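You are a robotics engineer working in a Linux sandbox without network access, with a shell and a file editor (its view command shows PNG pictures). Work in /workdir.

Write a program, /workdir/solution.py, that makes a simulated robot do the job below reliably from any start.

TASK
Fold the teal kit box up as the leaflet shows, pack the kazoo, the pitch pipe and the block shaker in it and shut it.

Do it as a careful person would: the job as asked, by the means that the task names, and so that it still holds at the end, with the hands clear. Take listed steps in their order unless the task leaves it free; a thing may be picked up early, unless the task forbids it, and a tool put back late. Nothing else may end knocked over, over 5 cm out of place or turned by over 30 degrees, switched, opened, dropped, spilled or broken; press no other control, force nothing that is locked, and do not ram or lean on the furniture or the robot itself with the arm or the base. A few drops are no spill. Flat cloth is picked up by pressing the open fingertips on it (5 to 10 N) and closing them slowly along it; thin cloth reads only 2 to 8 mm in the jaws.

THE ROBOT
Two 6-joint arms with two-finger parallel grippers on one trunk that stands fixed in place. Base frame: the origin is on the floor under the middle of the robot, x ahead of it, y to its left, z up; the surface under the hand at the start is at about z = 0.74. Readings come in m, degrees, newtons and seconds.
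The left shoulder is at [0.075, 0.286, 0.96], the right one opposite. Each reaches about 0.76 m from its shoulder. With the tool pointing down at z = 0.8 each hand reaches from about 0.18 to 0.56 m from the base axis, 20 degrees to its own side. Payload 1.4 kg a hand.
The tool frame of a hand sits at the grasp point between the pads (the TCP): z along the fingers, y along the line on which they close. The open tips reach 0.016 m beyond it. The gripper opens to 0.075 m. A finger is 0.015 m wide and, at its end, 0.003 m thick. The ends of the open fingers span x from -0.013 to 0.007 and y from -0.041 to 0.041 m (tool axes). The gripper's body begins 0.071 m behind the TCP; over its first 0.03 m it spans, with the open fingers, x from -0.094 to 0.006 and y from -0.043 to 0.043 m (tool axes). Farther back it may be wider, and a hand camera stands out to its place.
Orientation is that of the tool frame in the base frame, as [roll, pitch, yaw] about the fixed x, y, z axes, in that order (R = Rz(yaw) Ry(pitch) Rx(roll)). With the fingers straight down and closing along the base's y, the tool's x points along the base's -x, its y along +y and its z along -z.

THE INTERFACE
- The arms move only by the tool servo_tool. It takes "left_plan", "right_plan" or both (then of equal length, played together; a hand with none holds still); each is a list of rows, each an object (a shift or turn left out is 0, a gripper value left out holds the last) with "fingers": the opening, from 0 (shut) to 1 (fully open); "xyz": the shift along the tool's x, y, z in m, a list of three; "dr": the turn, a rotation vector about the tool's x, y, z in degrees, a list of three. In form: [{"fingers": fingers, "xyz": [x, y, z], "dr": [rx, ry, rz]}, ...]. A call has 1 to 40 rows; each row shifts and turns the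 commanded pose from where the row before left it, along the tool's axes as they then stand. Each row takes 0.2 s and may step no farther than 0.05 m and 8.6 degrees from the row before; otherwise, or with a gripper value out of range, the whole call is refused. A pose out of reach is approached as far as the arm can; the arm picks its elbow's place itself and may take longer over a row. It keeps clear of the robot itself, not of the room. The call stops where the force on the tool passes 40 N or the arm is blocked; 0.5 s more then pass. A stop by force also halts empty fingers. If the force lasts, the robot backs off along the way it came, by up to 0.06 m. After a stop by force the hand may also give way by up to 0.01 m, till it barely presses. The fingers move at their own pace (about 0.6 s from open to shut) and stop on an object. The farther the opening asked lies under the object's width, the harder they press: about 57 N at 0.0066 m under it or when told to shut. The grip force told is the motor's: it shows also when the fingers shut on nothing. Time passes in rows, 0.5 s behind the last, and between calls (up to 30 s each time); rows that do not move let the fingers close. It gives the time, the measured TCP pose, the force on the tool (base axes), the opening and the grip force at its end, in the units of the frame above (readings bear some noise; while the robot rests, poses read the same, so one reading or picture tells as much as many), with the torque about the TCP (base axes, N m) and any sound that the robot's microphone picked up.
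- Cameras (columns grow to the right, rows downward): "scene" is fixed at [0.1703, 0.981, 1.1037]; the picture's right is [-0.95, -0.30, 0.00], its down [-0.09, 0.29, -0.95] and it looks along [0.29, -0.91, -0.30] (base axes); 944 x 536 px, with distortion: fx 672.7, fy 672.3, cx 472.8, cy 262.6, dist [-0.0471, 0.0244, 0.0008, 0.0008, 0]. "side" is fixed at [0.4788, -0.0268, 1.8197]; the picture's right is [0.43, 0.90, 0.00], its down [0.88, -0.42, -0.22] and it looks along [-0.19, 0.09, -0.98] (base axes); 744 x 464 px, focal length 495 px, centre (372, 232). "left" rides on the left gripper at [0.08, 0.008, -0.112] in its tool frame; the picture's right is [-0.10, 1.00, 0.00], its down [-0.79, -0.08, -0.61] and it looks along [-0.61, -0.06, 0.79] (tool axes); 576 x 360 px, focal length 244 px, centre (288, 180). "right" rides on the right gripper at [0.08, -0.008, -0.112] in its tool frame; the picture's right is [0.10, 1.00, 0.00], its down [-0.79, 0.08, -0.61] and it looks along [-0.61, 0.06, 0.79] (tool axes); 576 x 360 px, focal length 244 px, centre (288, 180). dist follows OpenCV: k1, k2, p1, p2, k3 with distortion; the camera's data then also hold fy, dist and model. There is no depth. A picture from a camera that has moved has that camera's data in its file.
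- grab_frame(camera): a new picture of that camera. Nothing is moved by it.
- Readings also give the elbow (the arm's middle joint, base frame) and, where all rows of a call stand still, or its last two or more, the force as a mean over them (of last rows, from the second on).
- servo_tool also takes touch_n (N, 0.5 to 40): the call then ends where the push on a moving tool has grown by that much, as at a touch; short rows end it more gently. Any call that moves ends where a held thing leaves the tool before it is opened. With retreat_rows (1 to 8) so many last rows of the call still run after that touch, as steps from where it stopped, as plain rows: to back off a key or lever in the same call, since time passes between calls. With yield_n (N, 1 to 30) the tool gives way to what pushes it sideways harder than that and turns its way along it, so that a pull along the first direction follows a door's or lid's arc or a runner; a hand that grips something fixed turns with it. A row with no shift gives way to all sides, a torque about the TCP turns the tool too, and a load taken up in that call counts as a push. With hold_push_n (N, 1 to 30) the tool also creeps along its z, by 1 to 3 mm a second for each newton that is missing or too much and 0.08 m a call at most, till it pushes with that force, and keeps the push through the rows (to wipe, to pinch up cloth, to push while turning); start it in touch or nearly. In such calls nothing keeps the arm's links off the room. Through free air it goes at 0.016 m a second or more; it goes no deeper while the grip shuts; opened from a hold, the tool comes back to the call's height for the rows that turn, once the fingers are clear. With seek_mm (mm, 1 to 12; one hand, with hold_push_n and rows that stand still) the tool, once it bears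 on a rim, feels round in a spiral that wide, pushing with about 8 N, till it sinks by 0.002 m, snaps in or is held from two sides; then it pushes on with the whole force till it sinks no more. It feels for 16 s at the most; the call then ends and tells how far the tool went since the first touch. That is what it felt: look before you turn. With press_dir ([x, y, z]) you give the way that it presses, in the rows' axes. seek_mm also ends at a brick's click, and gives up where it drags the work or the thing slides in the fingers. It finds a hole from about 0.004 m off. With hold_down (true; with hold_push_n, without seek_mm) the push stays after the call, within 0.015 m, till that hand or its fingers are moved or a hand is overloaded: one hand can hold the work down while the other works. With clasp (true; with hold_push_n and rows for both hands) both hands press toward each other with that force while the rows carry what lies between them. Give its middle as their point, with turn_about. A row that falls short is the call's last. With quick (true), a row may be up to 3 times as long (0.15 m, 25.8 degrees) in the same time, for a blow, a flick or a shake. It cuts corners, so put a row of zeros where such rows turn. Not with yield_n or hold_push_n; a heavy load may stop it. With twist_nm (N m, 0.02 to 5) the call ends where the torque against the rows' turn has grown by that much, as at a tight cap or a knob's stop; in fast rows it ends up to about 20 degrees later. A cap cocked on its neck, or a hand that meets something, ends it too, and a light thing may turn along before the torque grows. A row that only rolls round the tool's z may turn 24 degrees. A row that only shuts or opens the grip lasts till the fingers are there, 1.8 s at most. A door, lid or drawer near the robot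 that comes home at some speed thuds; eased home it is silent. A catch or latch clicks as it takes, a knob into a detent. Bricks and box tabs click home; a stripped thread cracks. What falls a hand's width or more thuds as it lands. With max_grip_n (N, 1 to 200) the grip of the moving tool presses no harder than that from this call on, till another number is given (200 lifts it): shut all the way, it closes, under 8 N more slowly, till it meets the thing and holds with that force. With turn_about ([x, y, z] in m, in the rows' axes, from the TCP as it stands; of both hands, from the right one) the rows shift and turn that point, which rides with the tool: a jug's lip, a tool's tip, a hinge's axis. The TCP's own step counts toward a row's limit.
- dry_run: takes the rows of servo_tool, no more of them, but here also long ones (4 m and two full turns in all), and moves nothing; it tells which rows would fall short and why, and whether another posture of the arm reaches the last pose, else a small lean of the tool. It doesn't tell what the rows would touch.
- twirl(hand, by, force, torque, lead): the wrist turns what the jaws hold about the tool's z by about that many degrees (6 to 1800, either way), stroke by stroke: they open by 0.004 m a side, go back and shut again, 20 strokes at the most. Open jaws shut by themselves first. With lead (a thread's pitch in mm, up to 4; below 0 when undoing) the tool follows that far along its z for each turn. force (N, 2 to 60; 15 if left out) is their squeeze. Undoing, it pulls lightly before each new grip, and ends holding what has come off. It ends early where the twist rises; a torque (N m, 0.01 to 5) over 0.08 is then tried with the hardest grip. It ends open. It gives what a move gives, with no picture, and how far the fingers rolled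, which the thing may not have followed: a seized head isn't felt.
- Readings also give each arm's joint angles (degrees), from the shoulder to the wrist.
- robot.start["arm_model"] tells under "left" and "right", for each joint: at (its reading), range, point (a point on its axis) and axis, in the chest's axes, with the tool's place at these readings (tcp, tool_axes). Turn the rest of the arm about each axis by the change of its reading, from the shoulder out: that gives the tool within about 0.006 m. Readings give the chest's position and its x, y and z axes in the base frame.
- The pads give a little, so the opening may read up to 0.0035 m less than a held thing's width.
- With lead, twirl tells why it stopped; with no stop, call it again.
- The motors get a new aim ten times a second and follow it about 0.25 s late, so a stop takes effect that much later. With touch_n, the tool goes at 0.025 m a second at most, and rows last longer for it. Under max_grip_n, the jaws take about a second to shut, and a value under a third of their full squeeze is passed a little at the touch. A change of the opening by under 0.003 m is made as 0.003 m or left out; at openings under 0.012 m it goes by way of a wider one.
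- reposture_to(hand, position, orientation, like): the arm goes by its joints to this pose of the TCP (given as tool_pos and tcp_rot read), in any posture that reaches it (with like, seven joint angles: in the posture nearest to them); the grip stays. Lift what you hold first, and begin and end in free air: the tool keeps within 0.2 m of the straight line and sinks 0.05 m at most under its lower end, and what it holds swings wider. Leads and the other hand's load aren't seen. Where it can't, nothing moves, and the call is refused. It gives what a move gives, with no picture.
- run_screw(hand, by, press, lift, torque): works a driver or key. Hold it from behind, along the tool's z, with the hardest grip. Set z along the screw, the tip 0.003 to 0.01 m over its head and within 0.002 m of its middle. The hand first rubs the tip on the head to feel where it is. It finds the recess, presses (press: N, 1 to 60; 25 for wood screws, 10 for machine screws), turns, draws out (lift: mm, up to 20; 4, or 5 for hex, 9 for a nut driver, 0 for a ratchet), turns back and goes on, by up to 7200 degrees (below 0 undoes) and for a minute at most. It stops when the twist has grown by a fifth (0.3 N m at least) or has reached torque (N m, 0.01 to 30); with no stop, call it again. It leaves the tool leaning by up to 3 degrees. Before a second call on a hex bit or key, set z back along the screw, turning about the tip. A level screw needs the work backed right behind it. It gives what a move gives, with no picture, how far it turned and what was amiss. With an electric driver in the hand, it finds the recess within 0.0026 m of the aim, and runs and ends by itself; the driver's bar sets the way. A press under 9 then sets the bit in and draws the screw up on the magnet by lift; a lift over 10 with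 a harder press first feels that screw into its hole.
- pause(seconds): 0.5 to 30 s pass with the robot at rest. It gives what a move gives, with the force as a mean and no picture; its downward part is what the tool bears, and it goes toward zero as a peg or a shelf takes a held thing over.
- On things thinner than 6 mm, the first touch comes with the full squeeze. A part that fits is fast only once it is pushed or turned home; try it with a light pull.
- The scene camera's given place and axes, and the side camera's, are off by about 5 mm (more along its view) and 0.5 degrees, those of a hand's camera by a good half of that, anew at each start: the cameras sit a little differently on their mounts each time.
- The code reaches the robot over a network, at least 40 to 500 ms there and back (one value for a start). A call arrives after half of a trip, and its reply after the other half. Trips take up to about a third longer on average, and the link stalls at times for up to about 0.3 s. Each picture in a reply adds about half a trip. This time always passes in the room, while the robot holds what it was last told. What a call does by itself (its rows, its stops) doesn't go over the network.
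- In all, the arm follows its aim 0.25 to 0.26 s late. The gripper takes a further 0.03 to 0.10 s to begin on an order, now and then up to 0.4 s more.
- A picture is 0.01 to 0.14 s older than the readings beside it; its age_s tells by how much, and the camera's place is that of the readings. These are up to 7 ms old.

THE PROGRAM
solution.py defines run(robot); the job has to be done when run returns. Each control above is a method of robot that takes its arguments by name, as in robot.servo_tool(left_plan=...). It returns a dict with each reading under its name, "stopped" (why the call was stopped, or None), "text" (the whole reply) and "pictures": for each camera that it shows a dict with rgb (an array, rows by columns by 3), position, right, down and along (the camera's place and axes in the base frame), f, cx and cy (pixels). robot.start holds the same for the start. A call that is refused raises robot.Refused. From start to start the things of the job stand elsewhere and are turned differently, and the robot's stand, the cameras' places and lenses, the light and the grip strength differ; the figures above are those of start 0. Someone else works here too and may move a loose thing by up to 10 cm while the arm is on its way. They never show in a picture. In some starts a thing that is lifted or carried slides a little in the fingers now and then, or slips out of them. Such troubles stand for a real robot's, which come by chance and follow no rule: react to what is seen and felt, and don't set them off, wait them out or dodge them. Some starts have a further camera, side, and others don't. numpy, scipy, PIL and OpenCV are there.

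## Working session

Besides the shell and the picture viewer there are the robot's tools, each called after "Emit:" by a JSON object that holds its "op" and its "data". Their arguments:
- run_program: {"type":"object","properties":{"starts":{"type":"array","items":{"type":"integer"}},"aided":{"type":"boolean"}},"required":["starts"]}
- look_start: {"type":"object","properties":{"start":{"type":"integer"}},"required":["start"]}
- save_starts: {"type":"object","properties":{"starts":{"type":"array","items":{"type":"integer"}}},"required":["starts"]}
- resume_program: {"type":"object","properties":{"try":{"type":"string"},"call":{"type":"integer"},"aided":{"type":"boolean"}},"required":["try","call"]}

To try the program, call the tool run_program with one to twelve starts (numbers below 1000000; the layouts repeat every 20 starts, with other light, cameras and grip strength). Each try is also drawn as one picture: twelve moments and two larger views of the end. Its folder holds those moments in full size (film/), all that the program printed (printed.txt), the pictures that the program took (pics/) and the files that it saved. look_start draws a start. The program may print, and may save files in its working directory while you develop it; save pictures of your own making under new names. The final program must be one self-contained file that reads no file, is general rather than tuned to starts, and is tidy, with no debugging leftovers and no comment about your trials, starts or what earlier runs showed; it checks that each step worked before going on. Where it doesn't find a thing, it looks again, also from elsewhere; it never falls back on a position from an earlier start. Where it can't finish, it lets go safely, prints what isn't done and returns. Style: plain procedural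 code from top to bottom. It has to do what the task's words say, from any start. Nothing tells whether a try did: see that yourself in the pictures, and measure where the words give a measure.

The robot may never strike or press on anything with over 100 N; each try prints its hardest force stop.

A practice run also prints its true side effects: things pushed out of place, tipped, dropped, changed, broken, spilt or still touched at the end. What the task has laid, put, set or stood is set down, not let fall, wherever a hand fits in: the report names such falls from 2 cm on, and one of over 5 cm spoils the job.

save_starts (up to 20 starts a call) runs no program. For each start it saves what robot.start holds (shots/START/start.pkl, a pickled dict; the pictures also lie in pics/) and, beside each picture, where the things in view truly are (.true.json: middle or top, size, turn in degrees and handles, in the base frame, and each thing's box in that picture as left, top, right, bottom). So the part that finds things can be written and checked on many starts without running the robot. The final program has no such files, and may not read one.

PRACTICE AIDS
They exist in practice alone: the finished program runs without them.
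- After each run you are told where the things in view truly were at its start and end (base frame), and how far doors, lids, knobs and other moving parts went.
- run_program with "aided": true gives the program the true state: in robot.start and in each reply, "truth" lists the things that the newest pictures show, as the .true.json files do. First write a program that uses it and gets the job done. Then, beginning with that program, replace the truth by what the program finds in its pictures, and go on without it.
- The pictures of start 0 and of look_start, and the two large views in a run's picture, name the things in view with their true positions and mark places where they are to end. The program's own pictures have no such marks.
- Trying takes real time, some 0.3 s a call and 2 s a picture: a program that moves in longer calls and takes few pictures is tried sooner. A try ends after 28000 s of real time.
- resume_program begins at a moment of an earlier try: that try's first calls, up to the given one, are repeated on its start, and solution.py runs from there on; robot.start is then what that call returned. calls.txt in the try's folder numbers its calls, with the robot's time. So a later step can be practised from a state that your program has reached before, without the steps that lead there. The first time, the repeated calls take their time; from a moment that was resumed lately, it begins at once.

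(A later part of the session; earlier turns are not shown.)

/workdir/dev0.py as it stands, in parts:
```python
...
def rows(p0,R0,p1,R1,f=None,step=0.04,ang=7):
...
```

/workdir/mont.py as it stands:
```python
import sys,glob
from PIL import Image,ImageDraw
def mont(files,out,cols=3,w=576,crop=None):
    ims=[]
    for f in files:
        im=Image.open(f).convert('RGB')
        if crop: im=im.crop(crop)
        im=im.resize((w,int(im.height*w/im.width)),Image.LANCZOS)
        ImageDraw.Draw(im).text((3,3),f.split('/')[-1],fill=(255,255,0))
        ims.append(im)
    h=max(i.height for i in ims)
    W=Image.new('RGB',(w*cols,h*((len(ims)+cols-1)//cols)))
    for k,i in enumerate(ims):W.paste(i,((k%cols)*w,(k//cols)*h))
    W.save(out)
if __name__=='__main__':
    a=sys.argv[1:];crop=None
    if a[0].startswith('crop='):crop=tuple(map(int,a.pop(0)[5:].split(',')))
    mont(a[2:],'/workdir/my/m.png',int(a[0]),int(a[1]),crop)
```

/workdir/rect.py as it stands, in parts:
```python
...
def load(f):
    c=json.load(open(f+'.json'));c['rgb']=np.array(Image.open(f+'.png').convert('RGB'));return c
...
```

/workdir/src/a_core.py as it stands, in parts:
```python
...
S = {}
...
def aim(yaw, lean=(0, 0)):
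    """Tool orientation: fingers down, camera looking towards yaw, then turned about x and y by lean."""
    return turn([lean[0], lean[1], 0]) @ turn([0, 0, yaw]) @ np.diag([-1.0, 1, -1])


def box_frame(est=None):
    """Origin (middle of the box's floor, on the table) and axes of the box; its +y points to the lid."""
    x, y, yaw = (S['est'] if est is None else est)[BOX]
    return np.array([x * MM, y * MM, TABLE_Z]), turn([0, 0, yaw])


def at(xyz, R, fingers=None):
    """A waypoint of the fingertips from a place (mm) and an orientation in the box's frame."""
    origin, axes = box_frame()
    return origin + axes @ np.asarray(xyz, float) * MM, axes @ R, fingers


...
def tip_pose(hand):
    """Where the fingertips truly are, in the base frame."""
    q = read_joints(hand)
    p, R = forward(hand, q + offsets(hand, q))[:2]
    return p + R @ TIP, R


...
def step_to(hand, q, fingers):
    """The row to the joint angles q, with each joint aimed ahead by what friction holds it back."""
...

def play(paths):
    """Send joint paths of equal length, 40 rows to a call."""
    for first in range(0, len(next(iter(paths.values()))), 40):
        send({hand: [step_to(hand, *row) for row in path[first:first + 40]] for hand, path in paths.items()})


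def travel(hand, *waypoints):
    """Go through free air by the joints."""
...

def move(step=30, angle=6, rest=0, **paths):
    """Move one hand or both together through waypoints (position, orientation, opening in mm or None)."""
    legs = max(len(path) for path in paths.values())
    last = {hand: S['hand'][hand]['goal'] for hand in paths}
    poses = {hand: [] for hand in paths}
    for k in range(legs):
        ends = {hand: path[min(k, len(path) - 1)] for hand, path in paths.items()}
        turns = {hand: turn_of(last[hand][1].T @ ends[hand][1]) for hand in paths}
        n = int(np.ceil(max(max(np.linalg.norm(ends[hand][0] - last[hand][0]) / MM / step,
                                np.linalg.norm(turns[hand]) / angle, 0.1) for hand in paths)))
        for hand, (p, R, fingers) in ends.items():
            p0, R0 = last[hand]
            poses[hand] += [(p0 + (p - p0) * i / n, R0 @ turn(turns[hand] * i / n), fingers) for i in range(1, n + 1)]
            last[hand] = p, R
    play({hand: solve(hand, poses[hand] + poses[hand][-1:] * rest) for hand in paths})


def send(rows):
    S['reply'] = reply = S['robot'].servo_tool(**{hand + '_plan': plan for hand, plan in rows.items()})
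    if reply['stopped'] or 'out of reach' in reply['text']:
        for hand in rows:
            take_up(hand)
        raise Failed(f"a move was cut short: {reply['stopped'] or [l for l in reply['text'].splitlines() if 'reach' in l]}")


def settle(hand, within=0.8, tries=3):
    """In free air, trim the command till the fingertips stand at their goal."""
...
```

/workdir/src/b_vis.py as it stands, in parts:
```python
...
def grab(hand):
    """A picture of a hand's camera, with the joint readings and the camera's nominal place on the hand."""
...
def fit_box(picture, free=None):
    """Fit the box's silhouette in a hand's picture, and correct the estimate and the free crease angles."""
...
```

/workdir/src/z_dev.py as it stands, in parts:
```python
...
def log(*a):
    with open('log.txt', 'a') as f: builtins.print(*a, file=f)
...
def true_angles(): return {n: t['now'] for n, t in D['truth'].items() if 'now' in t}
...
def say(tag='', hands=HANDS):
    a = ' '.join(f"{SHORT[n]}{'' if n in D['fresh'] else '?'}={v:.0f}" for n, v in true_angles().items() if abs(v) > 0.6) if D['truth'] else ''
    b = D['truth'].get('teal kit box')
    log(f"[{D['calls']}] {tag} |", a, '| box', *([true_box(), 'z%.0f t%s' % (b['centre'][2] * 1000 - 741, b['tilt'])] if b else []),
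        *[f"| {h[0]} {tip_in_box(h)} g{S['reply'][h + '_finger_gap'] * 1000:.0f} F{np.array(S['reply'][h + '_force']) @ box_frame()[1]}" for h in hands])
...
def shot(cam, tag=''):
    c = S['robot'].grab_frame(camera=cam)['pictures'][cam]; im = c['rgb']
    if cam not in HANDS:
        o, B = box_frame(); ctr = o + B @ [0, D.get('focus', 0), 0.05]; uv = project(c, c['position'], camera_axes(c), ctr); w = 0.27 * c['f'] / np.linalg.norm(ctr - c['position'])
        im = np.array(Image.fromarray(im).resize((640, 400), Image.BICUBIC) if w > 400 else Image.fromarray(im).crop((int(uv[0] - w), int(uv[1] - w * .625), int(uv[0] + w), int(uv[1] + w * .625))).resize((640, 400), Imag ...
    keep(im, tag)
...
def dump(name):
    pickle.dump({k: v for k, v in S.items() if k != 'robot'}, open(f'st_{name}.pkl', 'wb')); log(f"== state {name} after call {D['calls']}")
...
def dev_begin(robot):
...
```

```bash
cd /workdir && cat src/b_vis.py src/z_dev.py && cat exp.py build.sh last.sh
```

```text
# ---------------------------------------------------------------- the box's shape

def both_halves(half):
    return half + [(-x, y) for x, y in half[::-1]]


def mirrored(outline):
    return [(-x, y) for x, y in outline[::-1]]


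CARD = 3.0
SIDE = [(81.5, -83.2), (126.6, -83.2), (126.6, 83.2), (81.5, 83.2)]
FRONT_EAR = [(84.5, -83.2), (84.5, -140.8), (114.5, -140.8), (125.6, -121), (125.6, -83.2)]
BACK_EAR = [(84.5, 83.2), (125.6, 83.2), (125.6, 114), (114.5, 134), (84.5, 134)]
WING = [(77, 136.5), (86, 139.5), (96, 147.5), (105, 160), (113.5, 178), (113.5, 274), (77, 288)]
# Each panel of the flat blank, in mm: the panel that it hangs on, a point and the axis of its crease, its outline.
PANELS = {
    'floor': (None, (0, 0), (0, 0), both_halves([(81.5, -86.5), (81.5, 86.5)])),
    'near side': ('floor', (-81.5, 0), (0, 1), mirrored(SIDE)),
    'far side': ('floor', (81.5, 0), (0, -1), SIDE),
    'near front ear': ('near side', (0, -83.2), (-1, 0), mirrored(FRONT_EAR)),
    'far front ear': ('far side', (0, -83.2), (-1, 0), FRONT_EAR),
    'near back ear': ('near side', (0, 83.2), (1, 0), mirrored(BACK_EAR)),
    'far back ear': ('far side', (0, 83.2), (1, 0), BACK_EAR),
    'front wall': ('floor', (0, -86.5), (-1, 0), both_halves([(83, -131.7), (83, -86.5)])),
    'wall top': ('front wall', (0, -131.7), (-1, 0), both_halves([(79, -138.4), (79, -131.7)])),
    'inner wall': ('wall top', (0, -138.4), (-1, 0), both_halves(
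        [(27.5, -180.8), (29.5, -183.4), (60.5, -183.4), (62.5, -180.8), (76.5, -180.8), (79, -138.4)])),
    'back wall': ('floor', (0, 86.5), (1, 0), both_halves([(81.5, 86.5), (81.5, 131.6)])),
    'lid': ('back wall', (0, 131.6), (1, 0), both_halves([(77, 131.6), (77, 295.2)])),
    'near wing': ('lid', (-77, 0), (0, 1), mirrored(WING)),
    'far wing': ('lid', (77, 0), (0, -1), WING),
    'lid flap': ('lid', (0, 295.2), (1, 0), both_halves([(72.5, 295.2), (60, 331.2)])),
}


def panel_frames(angles):
    """For each panel the rotation and shift that take it from the flat blank to its folded place."""
    frames = {}
    for name, (parent, point, axis, _) in PANELS.items():
        R0, t0 = frames.get(parent, (np.eye(3), np.array([0, 0, CARD / 2])))
        R, p = turn(np.array([*axis, 0]) * angles.get(name, 0)), np.array([*point, 0])
        frames[name] = R0 @ R, R0 @ (p - R @ p) + t0
    return frames


def on_panel(name, xyz, angles=None):
    """Where a point of the flat blank (z from the card's middle) stands in the box's frame."""
    R, t = panel_frames(S['angles'] if angles is None else angles)[name]
    return np.asarray(xyz, float) @ R.T + t


def rim_samples(spacing=4.0):
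    """Points along every panel's outline, with the outline's direction and the panel's number."""
    points, ways, owners = [], [], []
    for number, panel in enumerate(PANELS.values()):
        outline = np.array(panel[3], float)
        for a, b in zip(outline, np.roll(outline, -1, 0)):
            n = int(np.linalg.norm(b - a) / spacing)
            for i in range(n):
                points.append([*(a + (b - a) * (i + 0.5) / n), 0])
                ways.append([*unit(b - a), 0])
                owners.append(number)
    return np.array(points), np.array(ways), np.array(owners)


RIM, RIM_WAY, RIM_OWNER = rim_samples()


# ---------------------------------------------------------------- pictures

def camera_axes(picture):
    return Rotation.from_matrix(np.array([picture['right'], picture['down'], picture['along']]).T).as_matrix()


def project(picture, p, R, points):
    """Pixels of points for a camera at p with the axes R."""
    q = (points - p) @ R
    xy = q[..., :2] / np.maximum(q[..., 2:], 1e-6)
    if 'dist' in picture:
        k1, k2 = picture['dist'][:2]
        r2 = np.minimum((xy ** 2).sum(-1, keepdims=True), 1.5)
        xy = xy * (1 + k1 * r2 + k2 * r2 ** 2)
    return xy * [picture['f'], picture.get('fy', picture['f'])] + [picture['cx'] - 0.5, picture['cy'] - 0.5]


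def sample(image, pixels):
    return map_coordinates(image, [pixels[..., 1], pixels[..., 0]], order=1, mode='nearest')


def tealness(rgb):
    """How far each pixel leans to teal: in grey levels, and as a share of its brightness."""
    r, g, b = cv2.GaussianBlur(rgb.astype(np.float32), (0, 0), 0.7).transpose(2, 0, 1)
    return (g + b) / 2 - r, 2 * (np.minimum(g, b) - r) / (g + b + 30)


def grab(hand):
    """A picture of a hand's camera, with the joint readings and the camera's nominal place on the hand."""
    picture = dict(S['robot'].grab_frame(camera=hand)['pictures'][hand])
    p, R = read_pose(hand)
    picture.update(hand=hand, q=read_joints(hand), gap=S['reply'][hand + '_finger_gap'] / MM,
                   mount=(R.T @ (picture['position'] - p), R.T @ camera_axes(picture)))
    return picture


def camera_on_hand(picture, est):
    cal = est[CAL[picture['hand']]]
    return picture['mount'][0] + cal[6:9] * MM, turn(cal[9:12]) @ picture['mount'][1]


def camera_pose(picture, est=None):
    """True place (m) and axes of a hand's camera in the base frame."""
    est = S['est'] if est is None else est
    hand, q = picture['hand'], picture['q']
    p, R = forward(hand, q + offsets(hand, q, est))[:2]
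    shift, axes = camera_on_hand(picture, est)
    return p + R @ shift, R @ axes


def camera_in_box(picture, est=None):
    p, R = camera_pose(picture, est)
    origin, axes = box_frame(est)
    return (p - origin) @ axes / MM, axes.T @ R


def slopes(function):
    """Jacobian of a function of the estimate."""
    value = function(S['est'])
    return np.array([(function(S['est'] + 0.01 * e) - value) / 0.01 for e in np.eye(len(S['est']))]).T


def find_tip(rgb, near, half=20, zoom=4):
    """Pixel of a fingertip's apex: the top of the grey finger against the coloured card."""
    u, v = np.round(near).astype(int) - half
    patch = cv2.resize(rgb[v:v + 2 * half, u:u + 2 * half].astype(np.float32), None, fx=zoom, fy=zoom,
                       interpolation=cv2.INTER_CUBIC)
    colour = patch[..., 1:].mean(2) - patch[..., 0]
    card = np.median(colour[:6 * zoom])
    count, labels, stats, _ = cv2.connectedComponentsWithStats((colour < card / 2).astype(np.uint8))
    if card < 25 or count < 2:
        return None
    finger = 1 + np.argmax(stats[1:, 4] * (stats[1:, 1] + stats[1:, 3] == len(patch)))
    top = stats[finger, 1]
    columns = np.nonzero(labels[top:top + 2 * zoom] == finger)[1]
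    if top < 3 or np.ptp(columns) > 8 * zoom:
        return None
    return np.array([u + (columns.mean() + 0.5) / zoom, v + top / zoom]) - 0.5


def learn_mount(picture):
    """Correct the camera's place on the hand by where the open fingertips show."""
    half = (picture['gap'] / 2 + 1.5) * MM
    apexes = np.array([[0.0065, -half, 0.015], [0.0065, half, 0.015]])

    def expected(est):
        return project(picture, *camera_on_hand(picture, est), apexes).ravel()

    seen = [find_tip(picture['rgb'], pixel) for pixel in expected(S['est']).reshape(2, 2)]
    if any(pixel is None for pixel in seen):
        return False
    J, surprise = slopes(expected), np.ravel(seen) - expected(S['est'])
    spread = J @ S['cov'] @ J.T + 0.4 ** 2 * np.eye(4)
    if surprise @ np.linalg.solve(spread, surprise) > 25:
        return False
    gain = S['cov'] @ J.T @ np.linalg.inv(spread)
    S['est'] = S['est'] + gain @ surprise
    S['cov'] = S['cov'] - gain @ J @ S['cov']
    return True


def outline_matches(picture, maps, p, R, angles, reach):
    """Points of the box's silhouette, their normals in the picture, and how far along these the teal ends."""
    level, share = maps
    height, width = level.shape
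    points, ways = np.zeros_like(RIM), np.zeros_like(RIM)
    covered = np.zeros((height, width), np.uint8)
    for number, (name, (A, t)) in enumerate(panel_frames(angles).items()):
        face = np.sign((p - t) @ A[:, 2]) * CARD / 2 * A[:, 2] + t
        mine = RIM_OWNER == number
        points[mine], ways[mine] = RIM[mine] @ A.T + face, RIM_WAY[mine] @ A.T * np.sign((p - t) @ A[:, 2])
        corners = np.array(PANELS[name][3]) @ A[:, :2].T + face
        cv2.fillPoly(covered, [np.clip(project(picture, p, R, corners) * 8, -1e5, 1e5).astype(np.int32)], 1, shift=3)
    pixels = project(picture, p, R, points)
    along = project(picture, p, R, points + 0.1 * ways) - pixels
    normals = np.c_[-along[:, 1], along[:, 0]] / (np.linalg.norm(along, axis=1, keepdims=True) + 1e-12)
    keep = (pixels > 3).all(1) & (pixels < [width - 4, height - 4]).all(1) & ((points - p) @ R[:, 2] > 20)
    for distance in (2.5, 5):
        keep &= sample(covered.astype(np.float32), pixels + distance * normals) < 0.1
    points, pixels, normals, owners = points[keep], pixels[keep], normals[keep], RIM_OWNER[keep]
    steps = np.arange(-reach - 3, reach + 3.01, 0.5)
    lines = pixels[:, None] + steps[None, :, None] * normals[:, None]
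    levels, shares, reds = sample(level, lines), sample(share, lines), sample(picture['rgb'][..., 0].astype(np.float32), lines)
    drop = levels[:, 4:-8] - levels[:, 8:-4]
    score = drop * ((shares[:, :-12] > 0.25) & (shares[:, 12:] < 0.12) & (reds[:, 12:] > 70))
    score *= np.exp(-0.5 * (steps[6:-6] / reach) ** 2)
    rows, best = np.arange(len(score)), np.clip(score.argmax(1), 1, score.shape[1] - 2)
    a, b, c = drop[rows, best - 1], drop[rows, best], drop[rows, best + 1]
    shifts = steps[6:-6][best] + 0.5 * np.clip(0.5 * (a - c) / np.minimum(a - 2 * b + c, -1e-3), -1, 1)
    found = score[rows, best] > 8
    return points[found], normals[found], shifts[found], owners[found]


def fit_box(picture, free=None):
    """Fit the box's silhouette in a hand's picture, and correct the estimate and the free crease angles."""
    free = free or {}
    p0, R0 = camera_in_box(picture)

    def view(est):
        p, R = camera_in_box(picture, est)
        return np.r_[p, turn_of(R @ R0.T)]

    H = slopes(view)
    view_cov = H @ S['cov'] @ H.T + np.diag(np.square([1.2, 1.2, 0.8, 0.2, 0.2, 0.2]))
    prior = np.diag(np.r_[np.zeros(6), 1 / np.square(list(free.values()))])
    prior[:6, :6] = np.linalg.inv(view_cov)
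    maps, x = tealness(picture['rgb']), np.zeros(6 + len(free))
    for reach in (40, 30, 20, 12, 8, 5, 4, 3, 3):
        p, R = p0 + x[:3], turn(x[3:6]) @ R0
        angles = {**S['angles'], **{name: S['angles'].get(name, 0) + d for name, d in zip(free, x[6:])}}
        points, normals, shifts, owners = outline_matches(picture, maps, p, R, angles, reach)
        if len(points) < 20:
            return 0
        motions = [-np.tile(e, (len(points), 1)) for e in np.eye(3)]
        motions += [-np.radians(np.cross(e, points - p)) for e in np.eye(3)]
        frames = panel_frames(angles)
        for name in free:
            A, t = frames[name]
            moves = np.array([hangs_on(other, name) for other in PANELS])[owners]
            motions.append(np.radians(np.cross(A[:, :2] @ PANELS[name][2], points - A[:, :2] @ PANELS[name][1] - t)) * moves[:, None])
        pixels = project(picture, p, R, points)
        J = np.array([((project(picture, p, R, points + 0.01 * m) - pixels) * normals).sum(1) / 0.01 for m in motions]).T
        scale, change = max(0.6, reach / 4), np.zeros(len(x))
        for k in range(5):
            weights = (1 / (1 + ((shifts - J @ change) / scale) ** 2) ** 2 if k else np.full(len(J), 0.25)) / (2 * scale) ** 2
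            information = J.T @ (J * weights[:, None]) + prior
            change = np.linalg.solve(information, J.T @ (weights * shifts) - prior @ x)
        x += change
    good = int((abs(shifts - J @ change) < 1).sum())
    S['fit'] = (p0 + x[:3], turn(x[3:6]) @ R0, good, len(J), x)
    if good < 50 or good < 0.5 * len(J):
        return 0
    gain = S['cov'] @ H.T @ prior[:6, :6]
    S['est'] = S['est'] + gain @ x[:6]
    S['cov'] = S['cov'] - gain @ (view_cov - np.linalg.inv(information)[:6, :6]) @ gain.T
    S['angles'].update({name: S['angles'].get(name, 0) + d for name, d in zip(free, x[6:])})
    return good


def hangs_on(panel, crease):
    return panel is not None and (panel == crease or hangs_on(PANELS[panel][0], crease))


def box_may_have_moved(mm, degrees):
    S['cov'][BOX, BOX] += np.diag(np.square([mm, mm, degrees]))


# ---------------------------------------------------------------- DEV ONLY
import pickle, os, re, builtins
from PIL import Image, ImageDraw
np.set_printoptions(precision=1, suppress=True, linewidth=200)
TN = {'left side': 'near side', 'right side': 'far side', 'left front ear': 'near front ear', 'right front ear': 'far front ear',
      'left back ear': 'near back ear', 'right back ear': 'far back ear', 'left lid wing': 'near wing', 'right lid wing': 'far wing'}
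SHORT = {'near side': 'nS', 'far side': 'fS', 'near front ear': 'nFE', 'far front ear': 'fFE', 'near back ear': 'nBE', 'far back ear': 'fBE',
         'front wall': 'FW', 'wall top': 'WT', 'inner wall': 'IW', 'back wall': 'BW', 'lid': 'L', 'near wing': 'nW', 'far wing': 'fW', 'lid flap': 'LF'}
D = {'n': 0, 'truth': {}, 'calls': 0}
def log(*a):
    with open('log.txt', 'a') as f: builtins.print(*a, file=f)
class Spy:
    def __init__(s, robot): s.r = robot; s.start = robot.start; s.Refused = robot.Refused; s.see(robot.start)
    def see(s, r):
        D['fresh'] = set()
        for t in r.get('truth') or []:
            n = t['name'].replace('teal kit box ', ''); D['truth'][TN.get(n, n)] = t; D['fresh'].add(TN.get(n, n))
    def __getattr__(s, k):
        def f(**kw):
            r = getattr(s.r, k)(**kw); D['calls'] += 1; s.see(r)
            for l in r['text'].splitlines():
                if any(w in l for w in ('sound', 'click', 'heard', 'thud')): log('   SOUND', l)
            return r
        return f
def true_angles(): return {n: t['now'] for n, t in D['truth'].items() if 'now' in t}
def true_box():
    b = D['truth']['teal kit box']; return np.array([b['centre'][0] * 1000, b['centre'][1] * 1000, b['yaw']])
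def say(tag='', hands=HANDS):
    a = ' '.join(f"{SHORT[n]}{'' if n in D['fresh'] else '?'}={v:.0f}" for n, v in true_angles().items() if abs(v) > 0.6) if D['truth'] else ''
    b = D['truth'].get('teal kit box')
    log(f"[{D['calls']}] {tag} |", a, '| box', *([true_box(), 'z%.0f t%s' % (b['centre'][2] * 1000 - 741, b['tilt'])] if b else []),
        *[f"| {h[0]} {tip_in_box(h)} g{S['reply'][h + '_finger_gap'] * 1000:.0f} F{np.array(S['reply'][h + '_force']) @ box_frame()[1]}" for h in hands])
def overlay(c, p, R, ang, s=1.5):
    im = cv2.resize(c['rgb'], None, fx=s, fy=s, interpolation=cv2.INTER_CUBIC)
    for n, (A, t) in panel_frames(ang).items():
        o = np.array(PANELS[n][3]) @ A[:, :2].T + t + np.sign((p - t) @ A[:, 2]) * CARD / 2 * A[:, 2]
        cv2.polylines(im, [np.clip(((project(c, p, R, o) + .5) * s - .5) * 8, -1e5, 1e5).astype(np.int32)], True, (255, 0, 0), 1, cv2.LINE_AA, 3)
    return im
def shot(cam, tag=''):
    c = S['robot'].grab_frame(camera=cam)['pictures'][cam]; im = c['rgb']
    if cam not in HANDS:
        o, B = box_frame(); ctr = o + B @ [0, D.get('focus', 0), 0.05]; uv = project(c, c['position'], camera_axes(c), ctr); w = 0.27 * c['f'] / np.linalg.norm(ctr - c['position'])
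        im = np.array(Image.fromarray(im).resize((640, 400), Image.BICUBIC) if w > 400 else Image.fromarray(im).crop((int(uv[0] - w), int(uv[1] - w * .625), int(uv[0] + w), int(uv[1] + w * .625))).resize((640, 400), Image.BICUBIC))
    keep(im, tag)
def keep(im, tag):
    os.makedirs('v', exist_ok=True); D['n'] += 1; Image.fromarray(im).save(f"v/{D['n']:03d}_{tag.replace(' ', '_')}.png")
def start_no(): return int(re.search(r'start(\d+)', os.getcwd()).group(1))
def dump(name):
    pickle.dump({k: v for k, v in S.items() if k != 'robot'}, open(f'st_{name}.pkl', 'wb')); log(f"== state {name} after call {D['calls']}")
def restore(robot, path):
    S.update(pickle.load(open(path, 'rb'))); S['robot'] = Spy(robot)
def dev_begin(robot):
    begin(Spy(robot)); S['est'][BOX] = true_box()
    f = f'/workdir/my/cal_{start_no()}.pkl'
    if os.path.exists(f):
        S['est'], S['cov'] = pickle.load(open(f, 'rb'))
        for h in HANDS: take_up(h)
        park('right'); park('left')
        return
    park('right'); 
    for h, views in (('left', [((-20, 60, 190), aim(0), 75), ((-20, 20, 90), aim(0, (0, 10)), 75), ((0, 120, 120), aim(-70), 75), ((0, 60, 100), aim(60), 75), ((30, 150, 130), aim(-20, (10, 15)), 75)]),
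                     ('right', [((-10, -60, 190), aim(40), 75), ((0, -60, 90), aim(60, (10, 0)), 75), ((-20, -20, 110), aim(100, (20, 0)), 75), ((-20, -90, 110), aim(10, (10, 10)), 75)])):
        for v in views:
            travel(h, reachable(h, *v)); c = grab(h); m = learn_mount(c); g = fit_box(c); log(h, m, g, S['fit'][3], S['fit'][4], S['est'][CAL[h]], S['est'][BOX])
        park(h)
    pickle.dump((S['est'], S['cov']), open(f, 'wb'))
def park(h):
    sg = 1 if h == 'left' else -1; p, R = S['hand'][h]['goal']
    travel(h, *([(np.r_[p[:2], 0.83], R, None)] if p[2] < 0.82 else []), (np.array([0.3, sg * 0.38, 0.94]), aim(sg * 15), 0))
def reachable(h, xyz, R, f=None):
    p, R, f = at(xyz, R, f); out = unit(np.r_[(p - S['arm'][h]['point'][0])[:2], 0])
    for t in range(0, 70, 3):
        Q = turn(np.cross(out, [0, 0, 1]) * t) @ R
        if joints_for(h, p, turn(np.cross(out, [0, 0, 1]) * -4) @ Q, S['hand'][h]['q'])[1] < 0.0005: return p, Q, f
    raise Failed('no reach')
def run(robot):
    import traceback
    try: exp(robot)
    except Exception as e:
        log('ERR', repr(e), [f'{f.name}:{f.line[:70]}' for f in traceback.extract_tb(e.__traceback__)[1:-1]][:4])
        try: say('end'); shot('scene', 'err')
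        except Exception: pass
def finger(xyz, R, gap, toward):
    # waypoint that puts the pad tip of the finger lying toward 'toward' at xyz
    y = R[:, 1] * np.sign(R[:, 1] @ toward)
    return at(np.array(xyz, float) - y * gap / 2, R, gap)
def exp(robot):
    dev_begin(robot)
    Rr = aim(70, (15, 0))
    travel('right', at((60, -55, 100), Rr, 0), at((60, -55, 20), Rr, 0)); move(right=[at((60, -55, -25), Rr)], step=8)
    out = np.array([-1., 0, 0]); gap = 40
    R = aim(-90, (0, -15))
    travel('left', finger((-129, 30, 60), R, gap, out), finger((-129, 30, 12), R, gap, out)); fit_box(grab('left')); log(S['fit'][2:])
    move(left=[finger((-129, 30, 8), R, gap, out)]); settle('left'); say('settled', ['left'])
    move(left=[finger((-129, 30, -1), R, gap, out)], step=2); say('down', ['left']); shot('left', 'down')
    move(left=[finger((-112, 30, 0), R, gap, out)], step=3); say('push', ['left']); shot('left', 'push')
    for z in (2, 4, 7, 12, 20):
        move(left=[finger((-112, 30, z), R, gap, out)], step=1); say(f'z{z}', ['left'])
    shot('left', 'c'); shot('scene', 'c')
    move(left=[finger((-135, 30, 4), R, gap, out)], step=10); say('released', ['left'])
    dump('a')
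    R = aim(-90)
    if true_angles()['near side'] < 8: return
    move(left=[finger((-135, 30, 4), R, gap, out), finger((-135, 30, 60), R, gap, out), at((-140, 30, 60), R, 0), at((-140, 30, 3), R, 0)], step=10)
    for x, z in ((-110, 3), (-100, 8), (-93, 18), (-85, 25), (-75, 25), (-65, 25), (-55, 22)):
        move(left=[at((-115, 30, 3), R), at((x, 30, z), R)], step=5); say(f'in {x}', ['left'])
        move(left=[at((-125, 30, 4), R)], step=10); say(f'   out', [])
    robot.pause(seconds=20); S['robot'].pause(seconds=1); say('later', []); shot('left', 'e'); shot('scene', 'e')
#!/bin/sh
# usage: build.sh < experiment ; dev build
cd /workdir; cat src/[a-y]_*.py src/z_dev.py - > solution.py; python3 -c "import solution"
#!/bin/sh
# last.sh [cols] [w]: print log of newest run, montage of its v/ pictures
rm -f /workdir/my/m.png; d=$(ls -dt /workdir/runs/* | head -1); echo $d; cat $d/log.txt; ls $d/v/*.png >/dev/null 2>&1 && python3 /workdir/mont.py ${1:-3} ${2:-512} $d/v/*.png
```

View /workdir/start0/pics/000_scene.png

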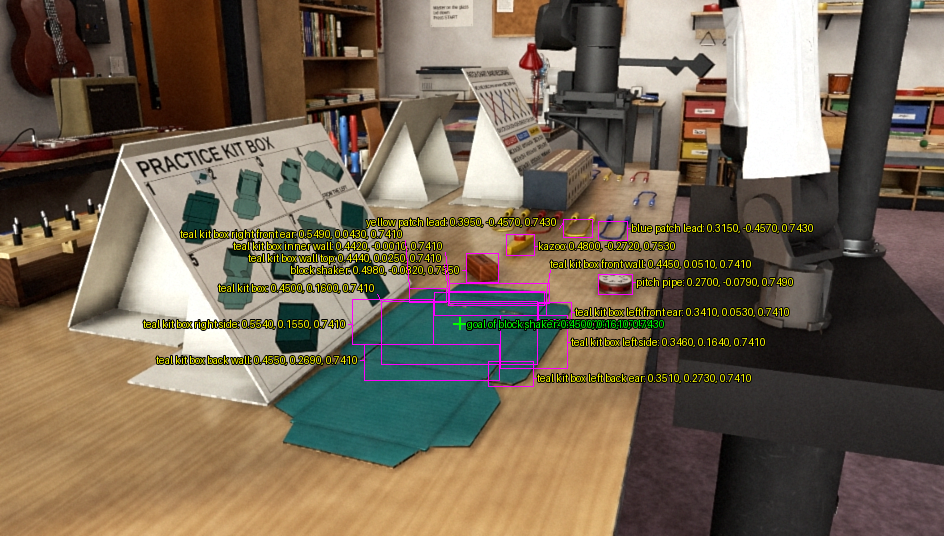

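View /workdir/start0/pics/000_side.png

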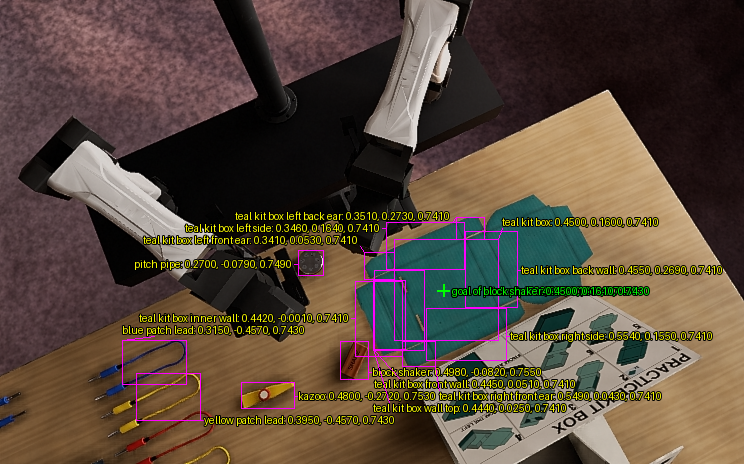

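```bash
cd /workdir && ls my runs runs/010_start13 runs/010_start13/v && cat runs/010_start13/log.txt && python3 -c "
import json
d=json.load(open('shots/13/pics/000_scene.true.json'))
for t in (d if isinstance(d,list) else d.get('things',d)): print(t)
" | head -50
```

```text
my:
cal1.pkl
cal_13.pkl
leaf.png
m.png
scenes0.png
scenes1.png

runs:
002_start0
003_start11
003_start13
003_start9
004_start0
005_start13
006_start13
007_start13
008_start13
009_start13
010_start13

runs/010_start13:
calls.txt
film
film.png
log.txt
pics
printed.txt
solution.py
st_a.pkl
v

runs/010_start13/v:
001_down.png
002_push.png
003_c.png
004_c.png
(78, 106, array([-0.1,  0.9, -0.3,  0.3,  0.2,  0. ]))
[9] settled |  | box [365. 103.  -3.] z0 t0 | l [-109.9   29.8   12.5] g40 F[-0.1  0.8 -2.2]
[10] down |  | box [365. 103.  -3.] z0 t0 | l [-110.2   29.7    6.2] g40 F[-1.1  0.   5.8]
[12] push |  | box [365. 103.  -3.] z0 t0 | l [-108.2   30.7    4.5] g40 F[-7.5  0.6  8.4]
[14] z2 |  | box [365. 103.  -3.] z1 t0 | l [-103.9   30.7    5.7] g40 F[-2.3 -1.1 -1. ]
[15] z4 |  | box [365. 103.  -4.] z0 t0 | l [-103.4   31.7    6.1] g40 F[-1.9 -0.4 -2.1]
[16] z7 |  | box [366. 103.  -4.] z0 t0 | l [-98.7  31.2  10.5] g40 F[-1.6 -0.7 -1.8]
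[17] z12 |  | box [366. 103.  -4.] z0 t0 | l [-93.1  26.7  16.5] g40 F[-0.1  0.5 -1.4]
[18] z20 |  | box [366. 103.  -4.] z0 t0 | l [-93.2  27.   25.2] g40 F[-0.7  0.2 -1.6]
[21] released |  | box [366. 103.  -4.] z0 t0 | l [-117.2   32.8    7.6] g40 F[0.2 1.3 0.9]
== state a after call 21
{'name': 'teal kit box', 'centre': [0.365, 0.103, 0.741], 'size': [0.163, 0.173, 0.003], 'yaw': -3.0, 'tilt': 0, 'foot_top_z': [0.74, 0.743], 'box': [351, 268, 508, 351]}
{'name': 'kazoo', 'centre': [0.323, -0.196, 0.753], 'size': [0.11, 0.026, 0.026], 'yaw': 91.0, 'tilt': 0, 'foot_top_z': [0.74, 0.766], 'box': [519, 221, 541, 248]}
{'name': 'teal kit box inside', 'top': [0.365, 0.104, 0.743], 'size': [0.136, 0.136], 'yaw': -3.0}
{'name': 'pitch pipe', 'centre': [0.555, -0.205, 0.749], 'size': [0.054, 0.054, 0.018], 'yaw': 166.0, 'tilt': 0, 'foot_top_z': [0.74, 0.758], 'box': [417, 198, 444, 217]}
{'name': 'block shaker', 'centre': [0.412, -0.341, 0.755], 'size': [0.07, 0.034, 0.03], 'yaw': -123.0, 'tilt': 0, 'foot_top_z': [0.74, 0.77], 'box': [506, 183, 542, 206]}
{'name': 'teal kit box left side', 'centre': [0.261, 0.108, 0.741], 'moves': 'turns', 'axis': [0.06, 1.0, 0.0], 'pivot': [0.283, 0.107, 0.741], 'now': 0.0, 'shut_open': [90.0, 0.0], 'box': [446, 294, 532, 361]}
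{'name': 'teal kit box front wall', 'centre': [0.359, -0.007, 0.741], 'moves': 'turns', 'axis': [-1.0, 0.06, 0.0], 'pivot': [0.36, 0.016, 0.741], 'now': -0.0, 'shut_open': [90.0, 0.0], 'box': [421, 256, 522, 294]}
{'name': 'teal kit box left front ear', 'centre': [0.255, -0.003, 0.741], 'handles': [[0.263, -0.026, 0.741]], 'moves': 'turns', 'axis': [-1.0, 0.06, 0.0], 'pivot': [0.256, 0.025, 0.741], 'now': -0.0, 'shut_open': [90.0, 0.0], 'box': [509, 279, 543, 302]}
{'name': 'teal kit box wall top', 'centre': [0.357, -0.032, 0.741], 'moves': 'turns', 'axis': [-1.0, 0.06, 0.0], 'pivot': [0.357, -0.029, 0.741], 'now': -0.0, 'shut_open': [90.0, 0.0], 'box': [438, 256, 521, 280]}
{'name': 'teal kit box inner wall', 'centre': [0.356, -0.058, 0.741], 'handles': [[0.355, -0.072, 0.741]], 'moves': 'turns', 'axis': [-1.0, 0.06, 0.0], 'pivot': [0.357, -0.036, 0.741], 'now': 0.0, 'shut_open': [90.0, 0.0], 'box': [440, 247, 532, 279]}
{'name': 'teal kit box back wall', 'centre': [0.371, 0.212, 0.741], 'moves': 'turns', 'axis': [1.0, -0.06, 0.0], 'pivot': [0.37, 0.189, 0.741], 'now': -0.0, 'shut_open': [90.0, 0.0], 'box': [329, 315, 445, 369]}
{'name': 'teal kit box right side', 'centre': [0.469, 0.097, 0.741], 'moves': 'turns', 'axis': [-0.06, -1.0, 0.0], 'pivot': [0.446, 0.098, 0.741], 'now': 0.0, 'shut_open': [90.0, 0.0], 'box': [329, 262, 419, 315]}
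{'name': 'teal kit box left back ear', 'centre': [0.267, 0.217, 0.741], 'handles': [[0.277, 0.235, 0.741]], 'moves': 'turns', 'axis': [1.0, -0.06, 0.0], 'pivot': [0.265, 0.191, 0.741], 'now': 0.0, 'shut_open': [90.0, 0.0], 'box': [425, 350, 474, 379]}
{'name': 'teal kit box right front ear', 'centre': [0.462, -0.015, 0.741], 'handles': [[0.457, -0.037, 0.741]], 'moves': 'turns', 'axis': [-1.0, 0.06, 0.0], 'pivot': [0.465, 0.014, 0.741], 'now': -0.0, 'shut_open': [90.0, 0.0], 'box': [399, 250, 438, 268]}
{'name': 'teal kit box right back ear', 'centre': [0.475, 0.205, 0.741], 'handles': [[0.471, 0.225, 0.741]], 'moves': 'turns', 'axis': [1.0, -0.06, 0.0], 'pivot': [0.474, 0.18, 0.741], 'now': 0.0, 'shut_open': [90.0, 0.0], 'box': [310, 306, 351, 332]}
{'name': 'leaflet', 'centre': [0.61, 0.089, 0.873], 'size': [0.42, 0.193, 0.265], 'yaw': -91.0, 'tilt': 0, 'foot_top_z': [0.74, 1.005], 'box': [138, 79, 428, 345]}
```

View /workdir/my/leaf.png

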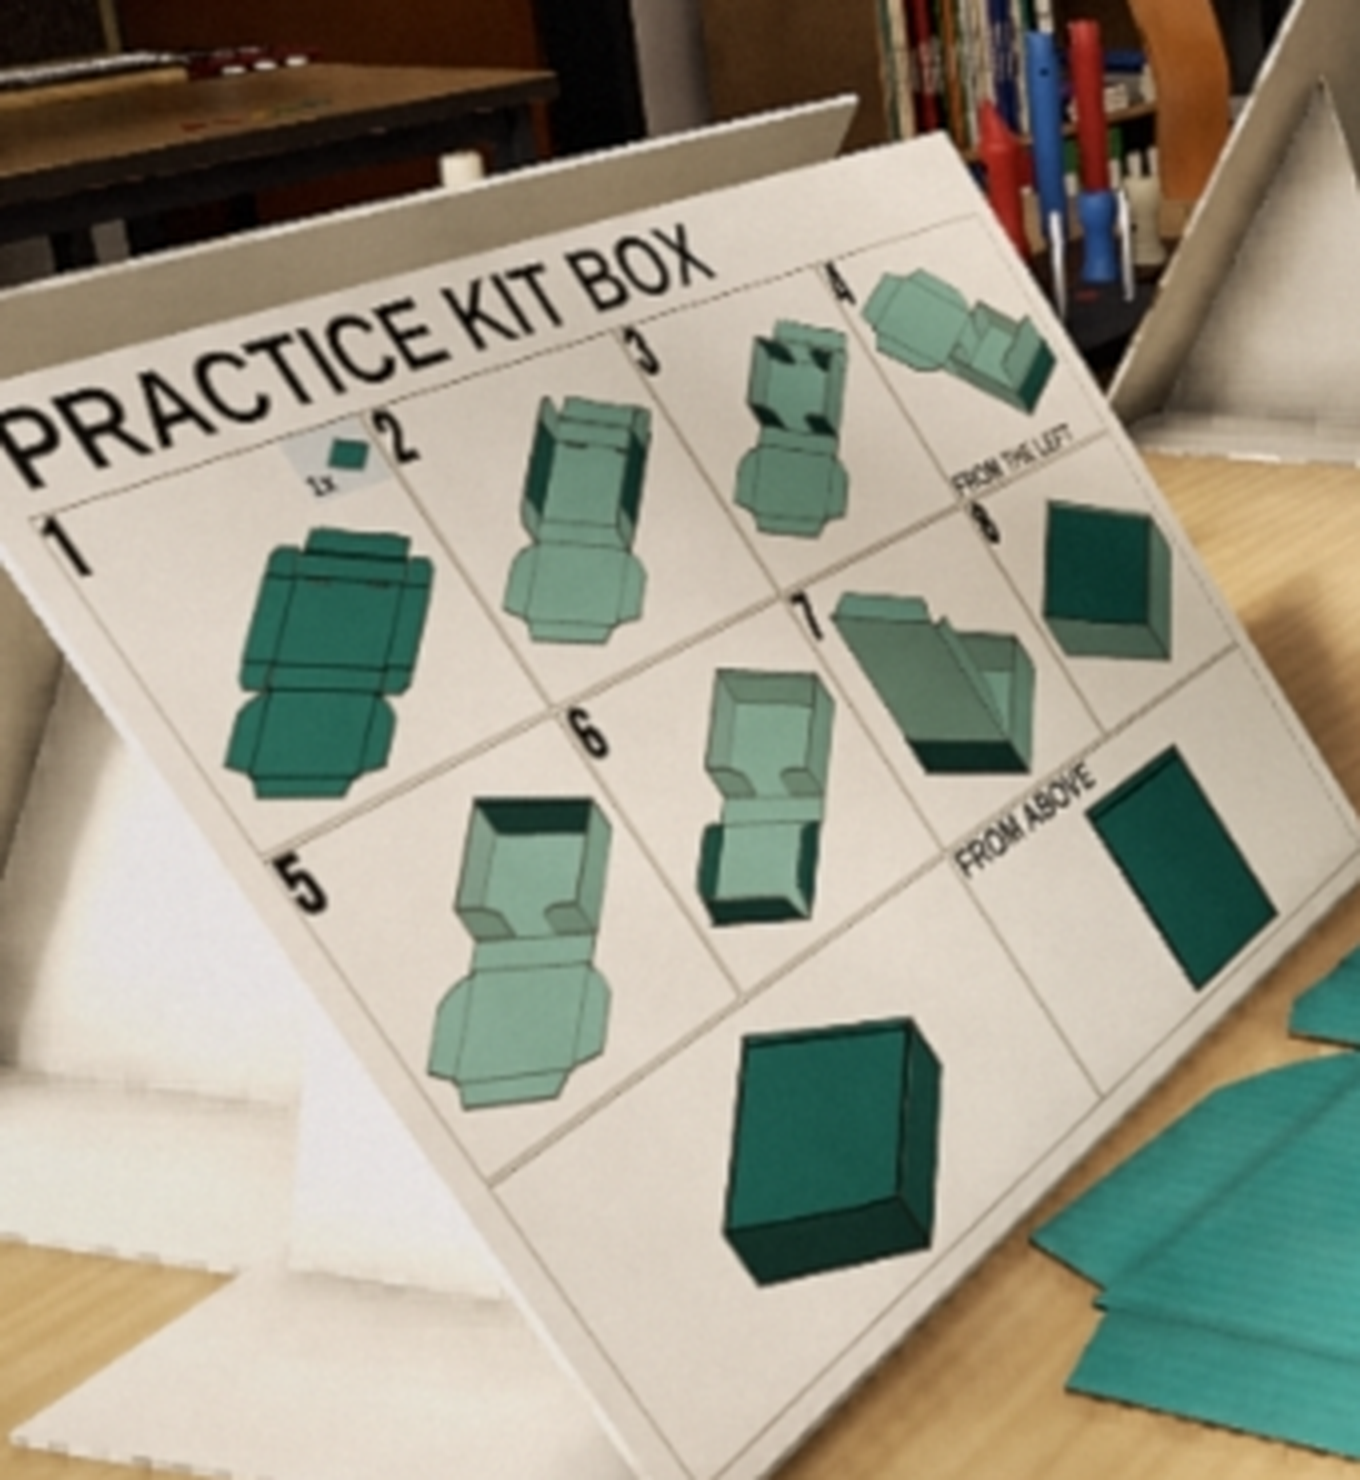

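```bash
cd /workdir && ./last.sh 2 640 >/dev/null; cat runs/010_start13/calls.txt | head -30; cat runs/010_start13/printed.txt | head
```

```text
1 2.9 s servo_tool
2 7.9 s servo_tool
3 15.7 s servo_tool
4 17.8 s servo_tool
5 24.9 s servo_tool
6 25.2 s grab_frame
7 26.5 s servo_tool
8 27.6 s servo_tool
9 28.6 s servo_tool
10 30.4 s servo_tool
11 30.8 s grab_frame
12 33.1 s servo_tool
13 33.4 s grab_frame
14 34.8 s servo_tool
15 36.1 s servo_tool
16 37.5 s servo_tool
17 39.4 s servo_tool
18 41.8 s servo_tool
19 42.1 s grab_frame
20 42.7 s grab_frame
21 44.5 s servo_tool
```

View /workdir/my/m.png

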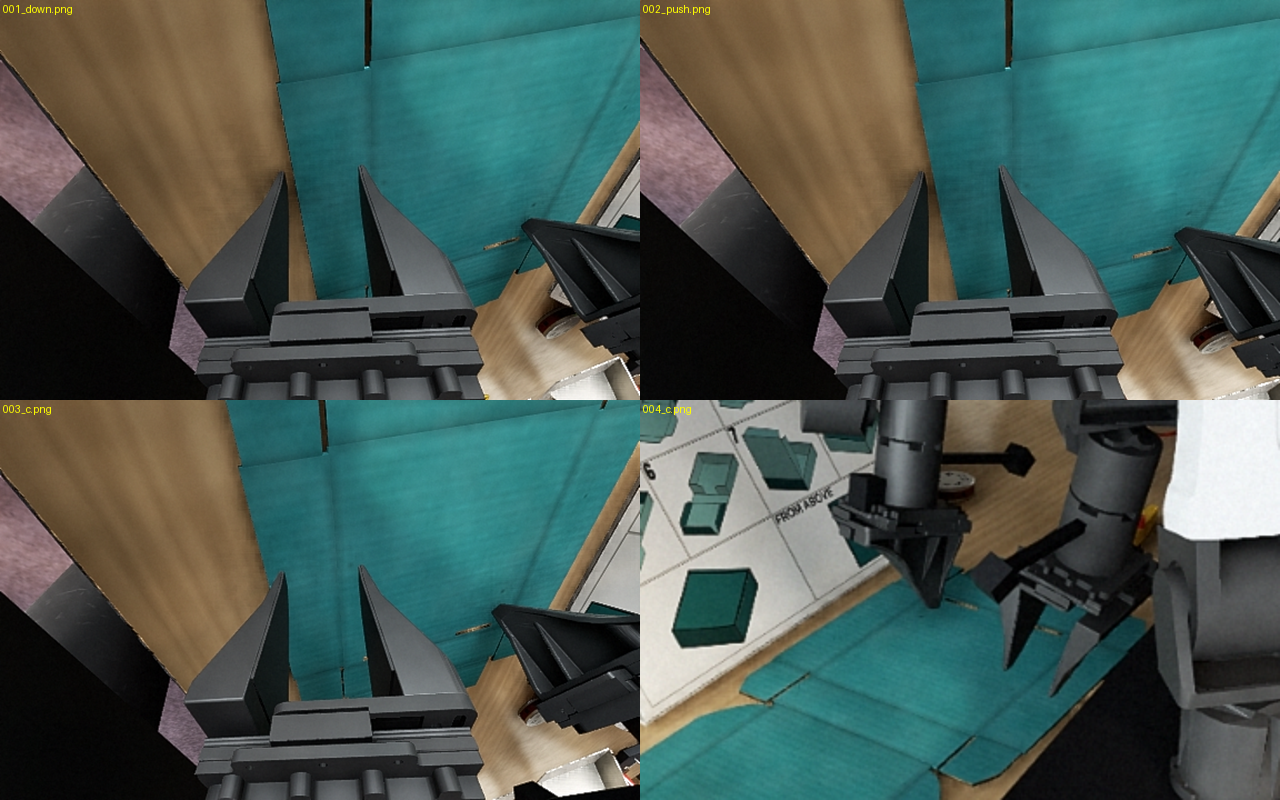

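```bash
cd /workdir && python3 - <<'E'
s=open('src/a_core.py').read()
s=s.replace('''def play(paths):
    """Send joint paths of equal length, 40 rows to a call."""
    for first in range(0, len(next(iter(paths.values()))), 40):
        send({hand: [step_to(hand, *row) for row in path[first:first + 40]] for hand, path in paths.items()})''','''def play(paths, grip=None):
    """Send joint paths of equal length, 40 rows to a call."""
    for first in range(0, len(next(iter(paths.values()))), 40):
        send({hand: [step_to(hand, *row) for row in path[first:first + 40]] for hand, path in paths.items()}, grip)''')
s=s.replace("def move(step=30, angle=6, rest=0, **paths):","def move(step=30, angle=6, rest=0, grip=None, **paths):")
s=s.replace("poses[hand][-1:] * rest) for hand in paths})","poses[hand][-1:] * rest) for hand in paths}, grip)")
s=s.replace('''def send(rows):
    S['reply'] = reply = S['robot'].servo_tool(**{hand + '_plan': plan for hand, plan in rows.items()})''','''def send(rows, grip=None):
    limit = {} if grip is None else {'max_grip_n': grip}
    S['reply'] = reply = S['robot'].servo_tool(**{hand + '_plan': plan for hand, plan in rows.items()}, **limit)''')
open('src/a_core.py','w').write(s)
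s=open('src/z_dev.py').read()
s=s.replace("={v:.0f}\" for n, v in true_angles().items() if abs(v) > 0.6)","={v:.1f}\" for n, v in true_angles().items() if abs(v) > 0.25)")
s=s.replace("g{S['reply'][h + '_finger_gap'] * 1000:.0f} F","g{S['reply'][h + '_finger_gap'] * 1000:.1f}/{S['reply'][h + '_grasp_force']:.0f} F")
open('src/z_dev.py','w').write(s)
E
cat > exp.py <<'E'
def finger(xyz, R, gap, toward, cmd=None):
    y = R[:, 1] * np.sign(R[:, 1] @ toward)
    return at(np.array(xyz, float) - y * gap / 2, R, gap if cmd is None else cmd)
def roll(h):
    R = box_frame()[1].T @ tip_pose(h)[1]
    return np.degrees(np.arcsin(R[2, 1] * np.sign(R[0, 1])))
def exp(robot):
    dev_begin(robot)
    inn = np.array([1., 0, 0]); gap = 62
    P = lambda z, lean, cmd=None, g=gap: finger((-70, 0, z), aim(-90, (0, -lean)), g, inn, cmd)
    travel('left', P(60, 3), P(15, 3)); fit_box(grab('left')); log(S['fit'][2:])
    move(left=[P(8, 3)]); settle('left'); say('settled', ['left'])
    move(left=[P(-25, 3)], step=5); say('down %.1f' % roll('left'), ['left']); shot('left', 'down')
    move(left=[P(-25, 2)], step=5); say('down %.1f' % roll('left'), ['left'])
    dump('a')
    move(left=[P(-25, 2, 0, 57)], grip=8, rest=5); say('close %.1f' % roll('left'), ['left']); shot('left', 'close')
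    for lean in (0, -2, -5, -10, -15, -20):
        g = S['reply']['left_finger_gap'] * 1000
        move(left=[P(-25, lean, 0, g)], angle=1); say(f'lean {lean} %.1f' % roll('left'), ['left'])
    shot('left', 'c'); shot('scene', 'c')
    move(left=[P(-25, lean, 70, 70), P(10, lean, 70, 70)], step=10); say('released', ['left'])
E
./build.sh < exp.py
```

```text
(no output)
```

Emit:
{"op": "run_program", "data": {"starts": [13], "aided": true}}

```text
start 13: the program ran to its end; ended at 40 s after 21 calls; force stops 0; side effects: none; picture: runs/011_start13/film.png
truly, at the start (base frame, m): teal kit box middle [0.365, 0.103, 0.741], turned -3.0 degrees; kazoo middle [0.323, -0.196, 0.753], turned 91.0 degrees; teal kit box inside top [0.365, 0.104, 0.743], turned -3.0 degrees; pitch pipe middle [0.555, -0.205, 0.749], turned 166.0 degrees; block shaker middle [0.412, -0.341, 0.755], turned -123.0 degrees; teal kit box left side middle [0.261, 0.108, 0.741], turned to 0.0 degrees (shut 90.0, open 0.0); teal kit box front wall middle [0.359, -0.007, 0.741], turned to -0.0 degrees (shut 90.0, open 0.0); teal kit box left front ear middle [0.255, -0.003, 0.741], turned to -0.0 degrees (shut 90.0, open 0.0); teal kit box wall top middle [0.357, -0.032, 0.741], turned to -0.0 degrees (shut 90.0, open 0.0); teal kit box inner wall middle [0.356, -0.058, 0.741], turned to 0.0 degrees (shut 90.0, open 0.0); teal kit box back wall middle [0.371, 0.212, 0.741], turned to -0.0 degrees (shut 90.0, open 0.0); teal kit box right side middle [0.469, 0.097, 0.741], turned to 0.0 degrees (shut 90.0, open 0.0); teal kit box left back ear middle [0.267, 0.217, 0.741], turned to 0.0 degrees (shut 90.0, open 0.0); teal kit box right front ear middle [0.462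, -0.015, 0.741], turned to -0.0 degrees (shut 90.0, open 0.0); teal kit box right back ear middle [0.475, 0.205, 0.741], turned to 0.0 degrees (shut 90.0, open 0.0); leaflet middle [0.61, 0.089, 0.873], turned -91.0 degrees
truly, at the end (base frame, m): teal kit box middle [0.359, 0.102, 0.742], turned -4.0 degrees; kazoo middle [0.323, -0.196, 0.753], turned 91.0 degrees; teal kit box inside top [0.359, 0.103, 0.743], turned -4.0 degrees; pitch pipe middle [0.555, -0.205, 0.749], turned 166.0 degrees; block shaker middle [0.412, -0.341, 0.755], turned -123.0 degrees; teal kit box left side middle [0.255, 0.109, 0.742], turned to 0.6 degrees (shut 90.0, open 0.0); teal kit box left front ear middle [0.248, -0.003, 0.742], turned to 0.0 degrees (shut 90.0, open 0.0); teal kit box left back ear middle [0.263, 0.217, 0.742], turned to 0.0 degrees (shut 90.0, open 0.0); teal kit box front wall middle [0.352, -0.007, 0.742], turned to 0.0 degrees (shut 90.0, open 0.0); teal kit box back wall middle [0.366, 0.211, 0.741], turned to -0.0 degrees (shut 90.0, open 0.0); teal kit box wall top middle [0.35, -0.033, 0.742], turned to -0.0 degrees (shut 90.0, open 0.0); teal kit box inner wall middle [0.348, -0.059, 0.742], turned to -0.0 degrees (shut 90.0, open 0.0); teal kit box right side middle [0.463, 0.094, 0.742], turned to 0.0 degrees (shut 90.0, open 0.0); teal kit box left lid wing middle [0.28, 0.324, 0.742], turned to 0.0 degrees (shut 90.0, open 0.0); teal kit box right front ear middle [0.455, -0.017, 0.742], turned to 0.0 degrees (shut 90.0, open 0.0); teal kit box right back ear middle [0.47, 0.203, 0.742], turned to 0.0 degrees (shut 90.0, open 0.0)
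truly, parts that move: teal kit box left side turns from 90 (shut) to 0 (open) degrees: 0 at the start, 0 to 15.3 on the way, 0.6 at the end; teal kit box front wall turns from 90 (shut) to 0 (open) degrees: -0 at the start, -0 to -0 on the way, 0 at the end; teal kit box left front ear turns from 90 (shut) to 0 (open) degrees: -0 at the start, -0 to -0 on the way, 0 at the end; teal kit box wall top turns from 90 (shut) to 0 (open) degrees: -0 at the start, -0 to -0 on the way, -0 at the end; teal kit box inner wall turns from 90 (shut) to 0 (open) degrees: 0 at the start, 0 to 0 on the way, -0 at the end; teal kit box back wall turns from 90 (shut) to 0 (open) degrees: -0 at the start, -0 to -0 on the way, -0 at the end; teal kit box right side turns from 90 (shut) to 0 (open) degrees: 0 at the start, 0 to 0 on the way, 0 at the end; teal kit box left back ear turns from 90 (shut) to 0 (open) degrees: 0 at the start, 0 to 0 on the way, 0 at the end
```

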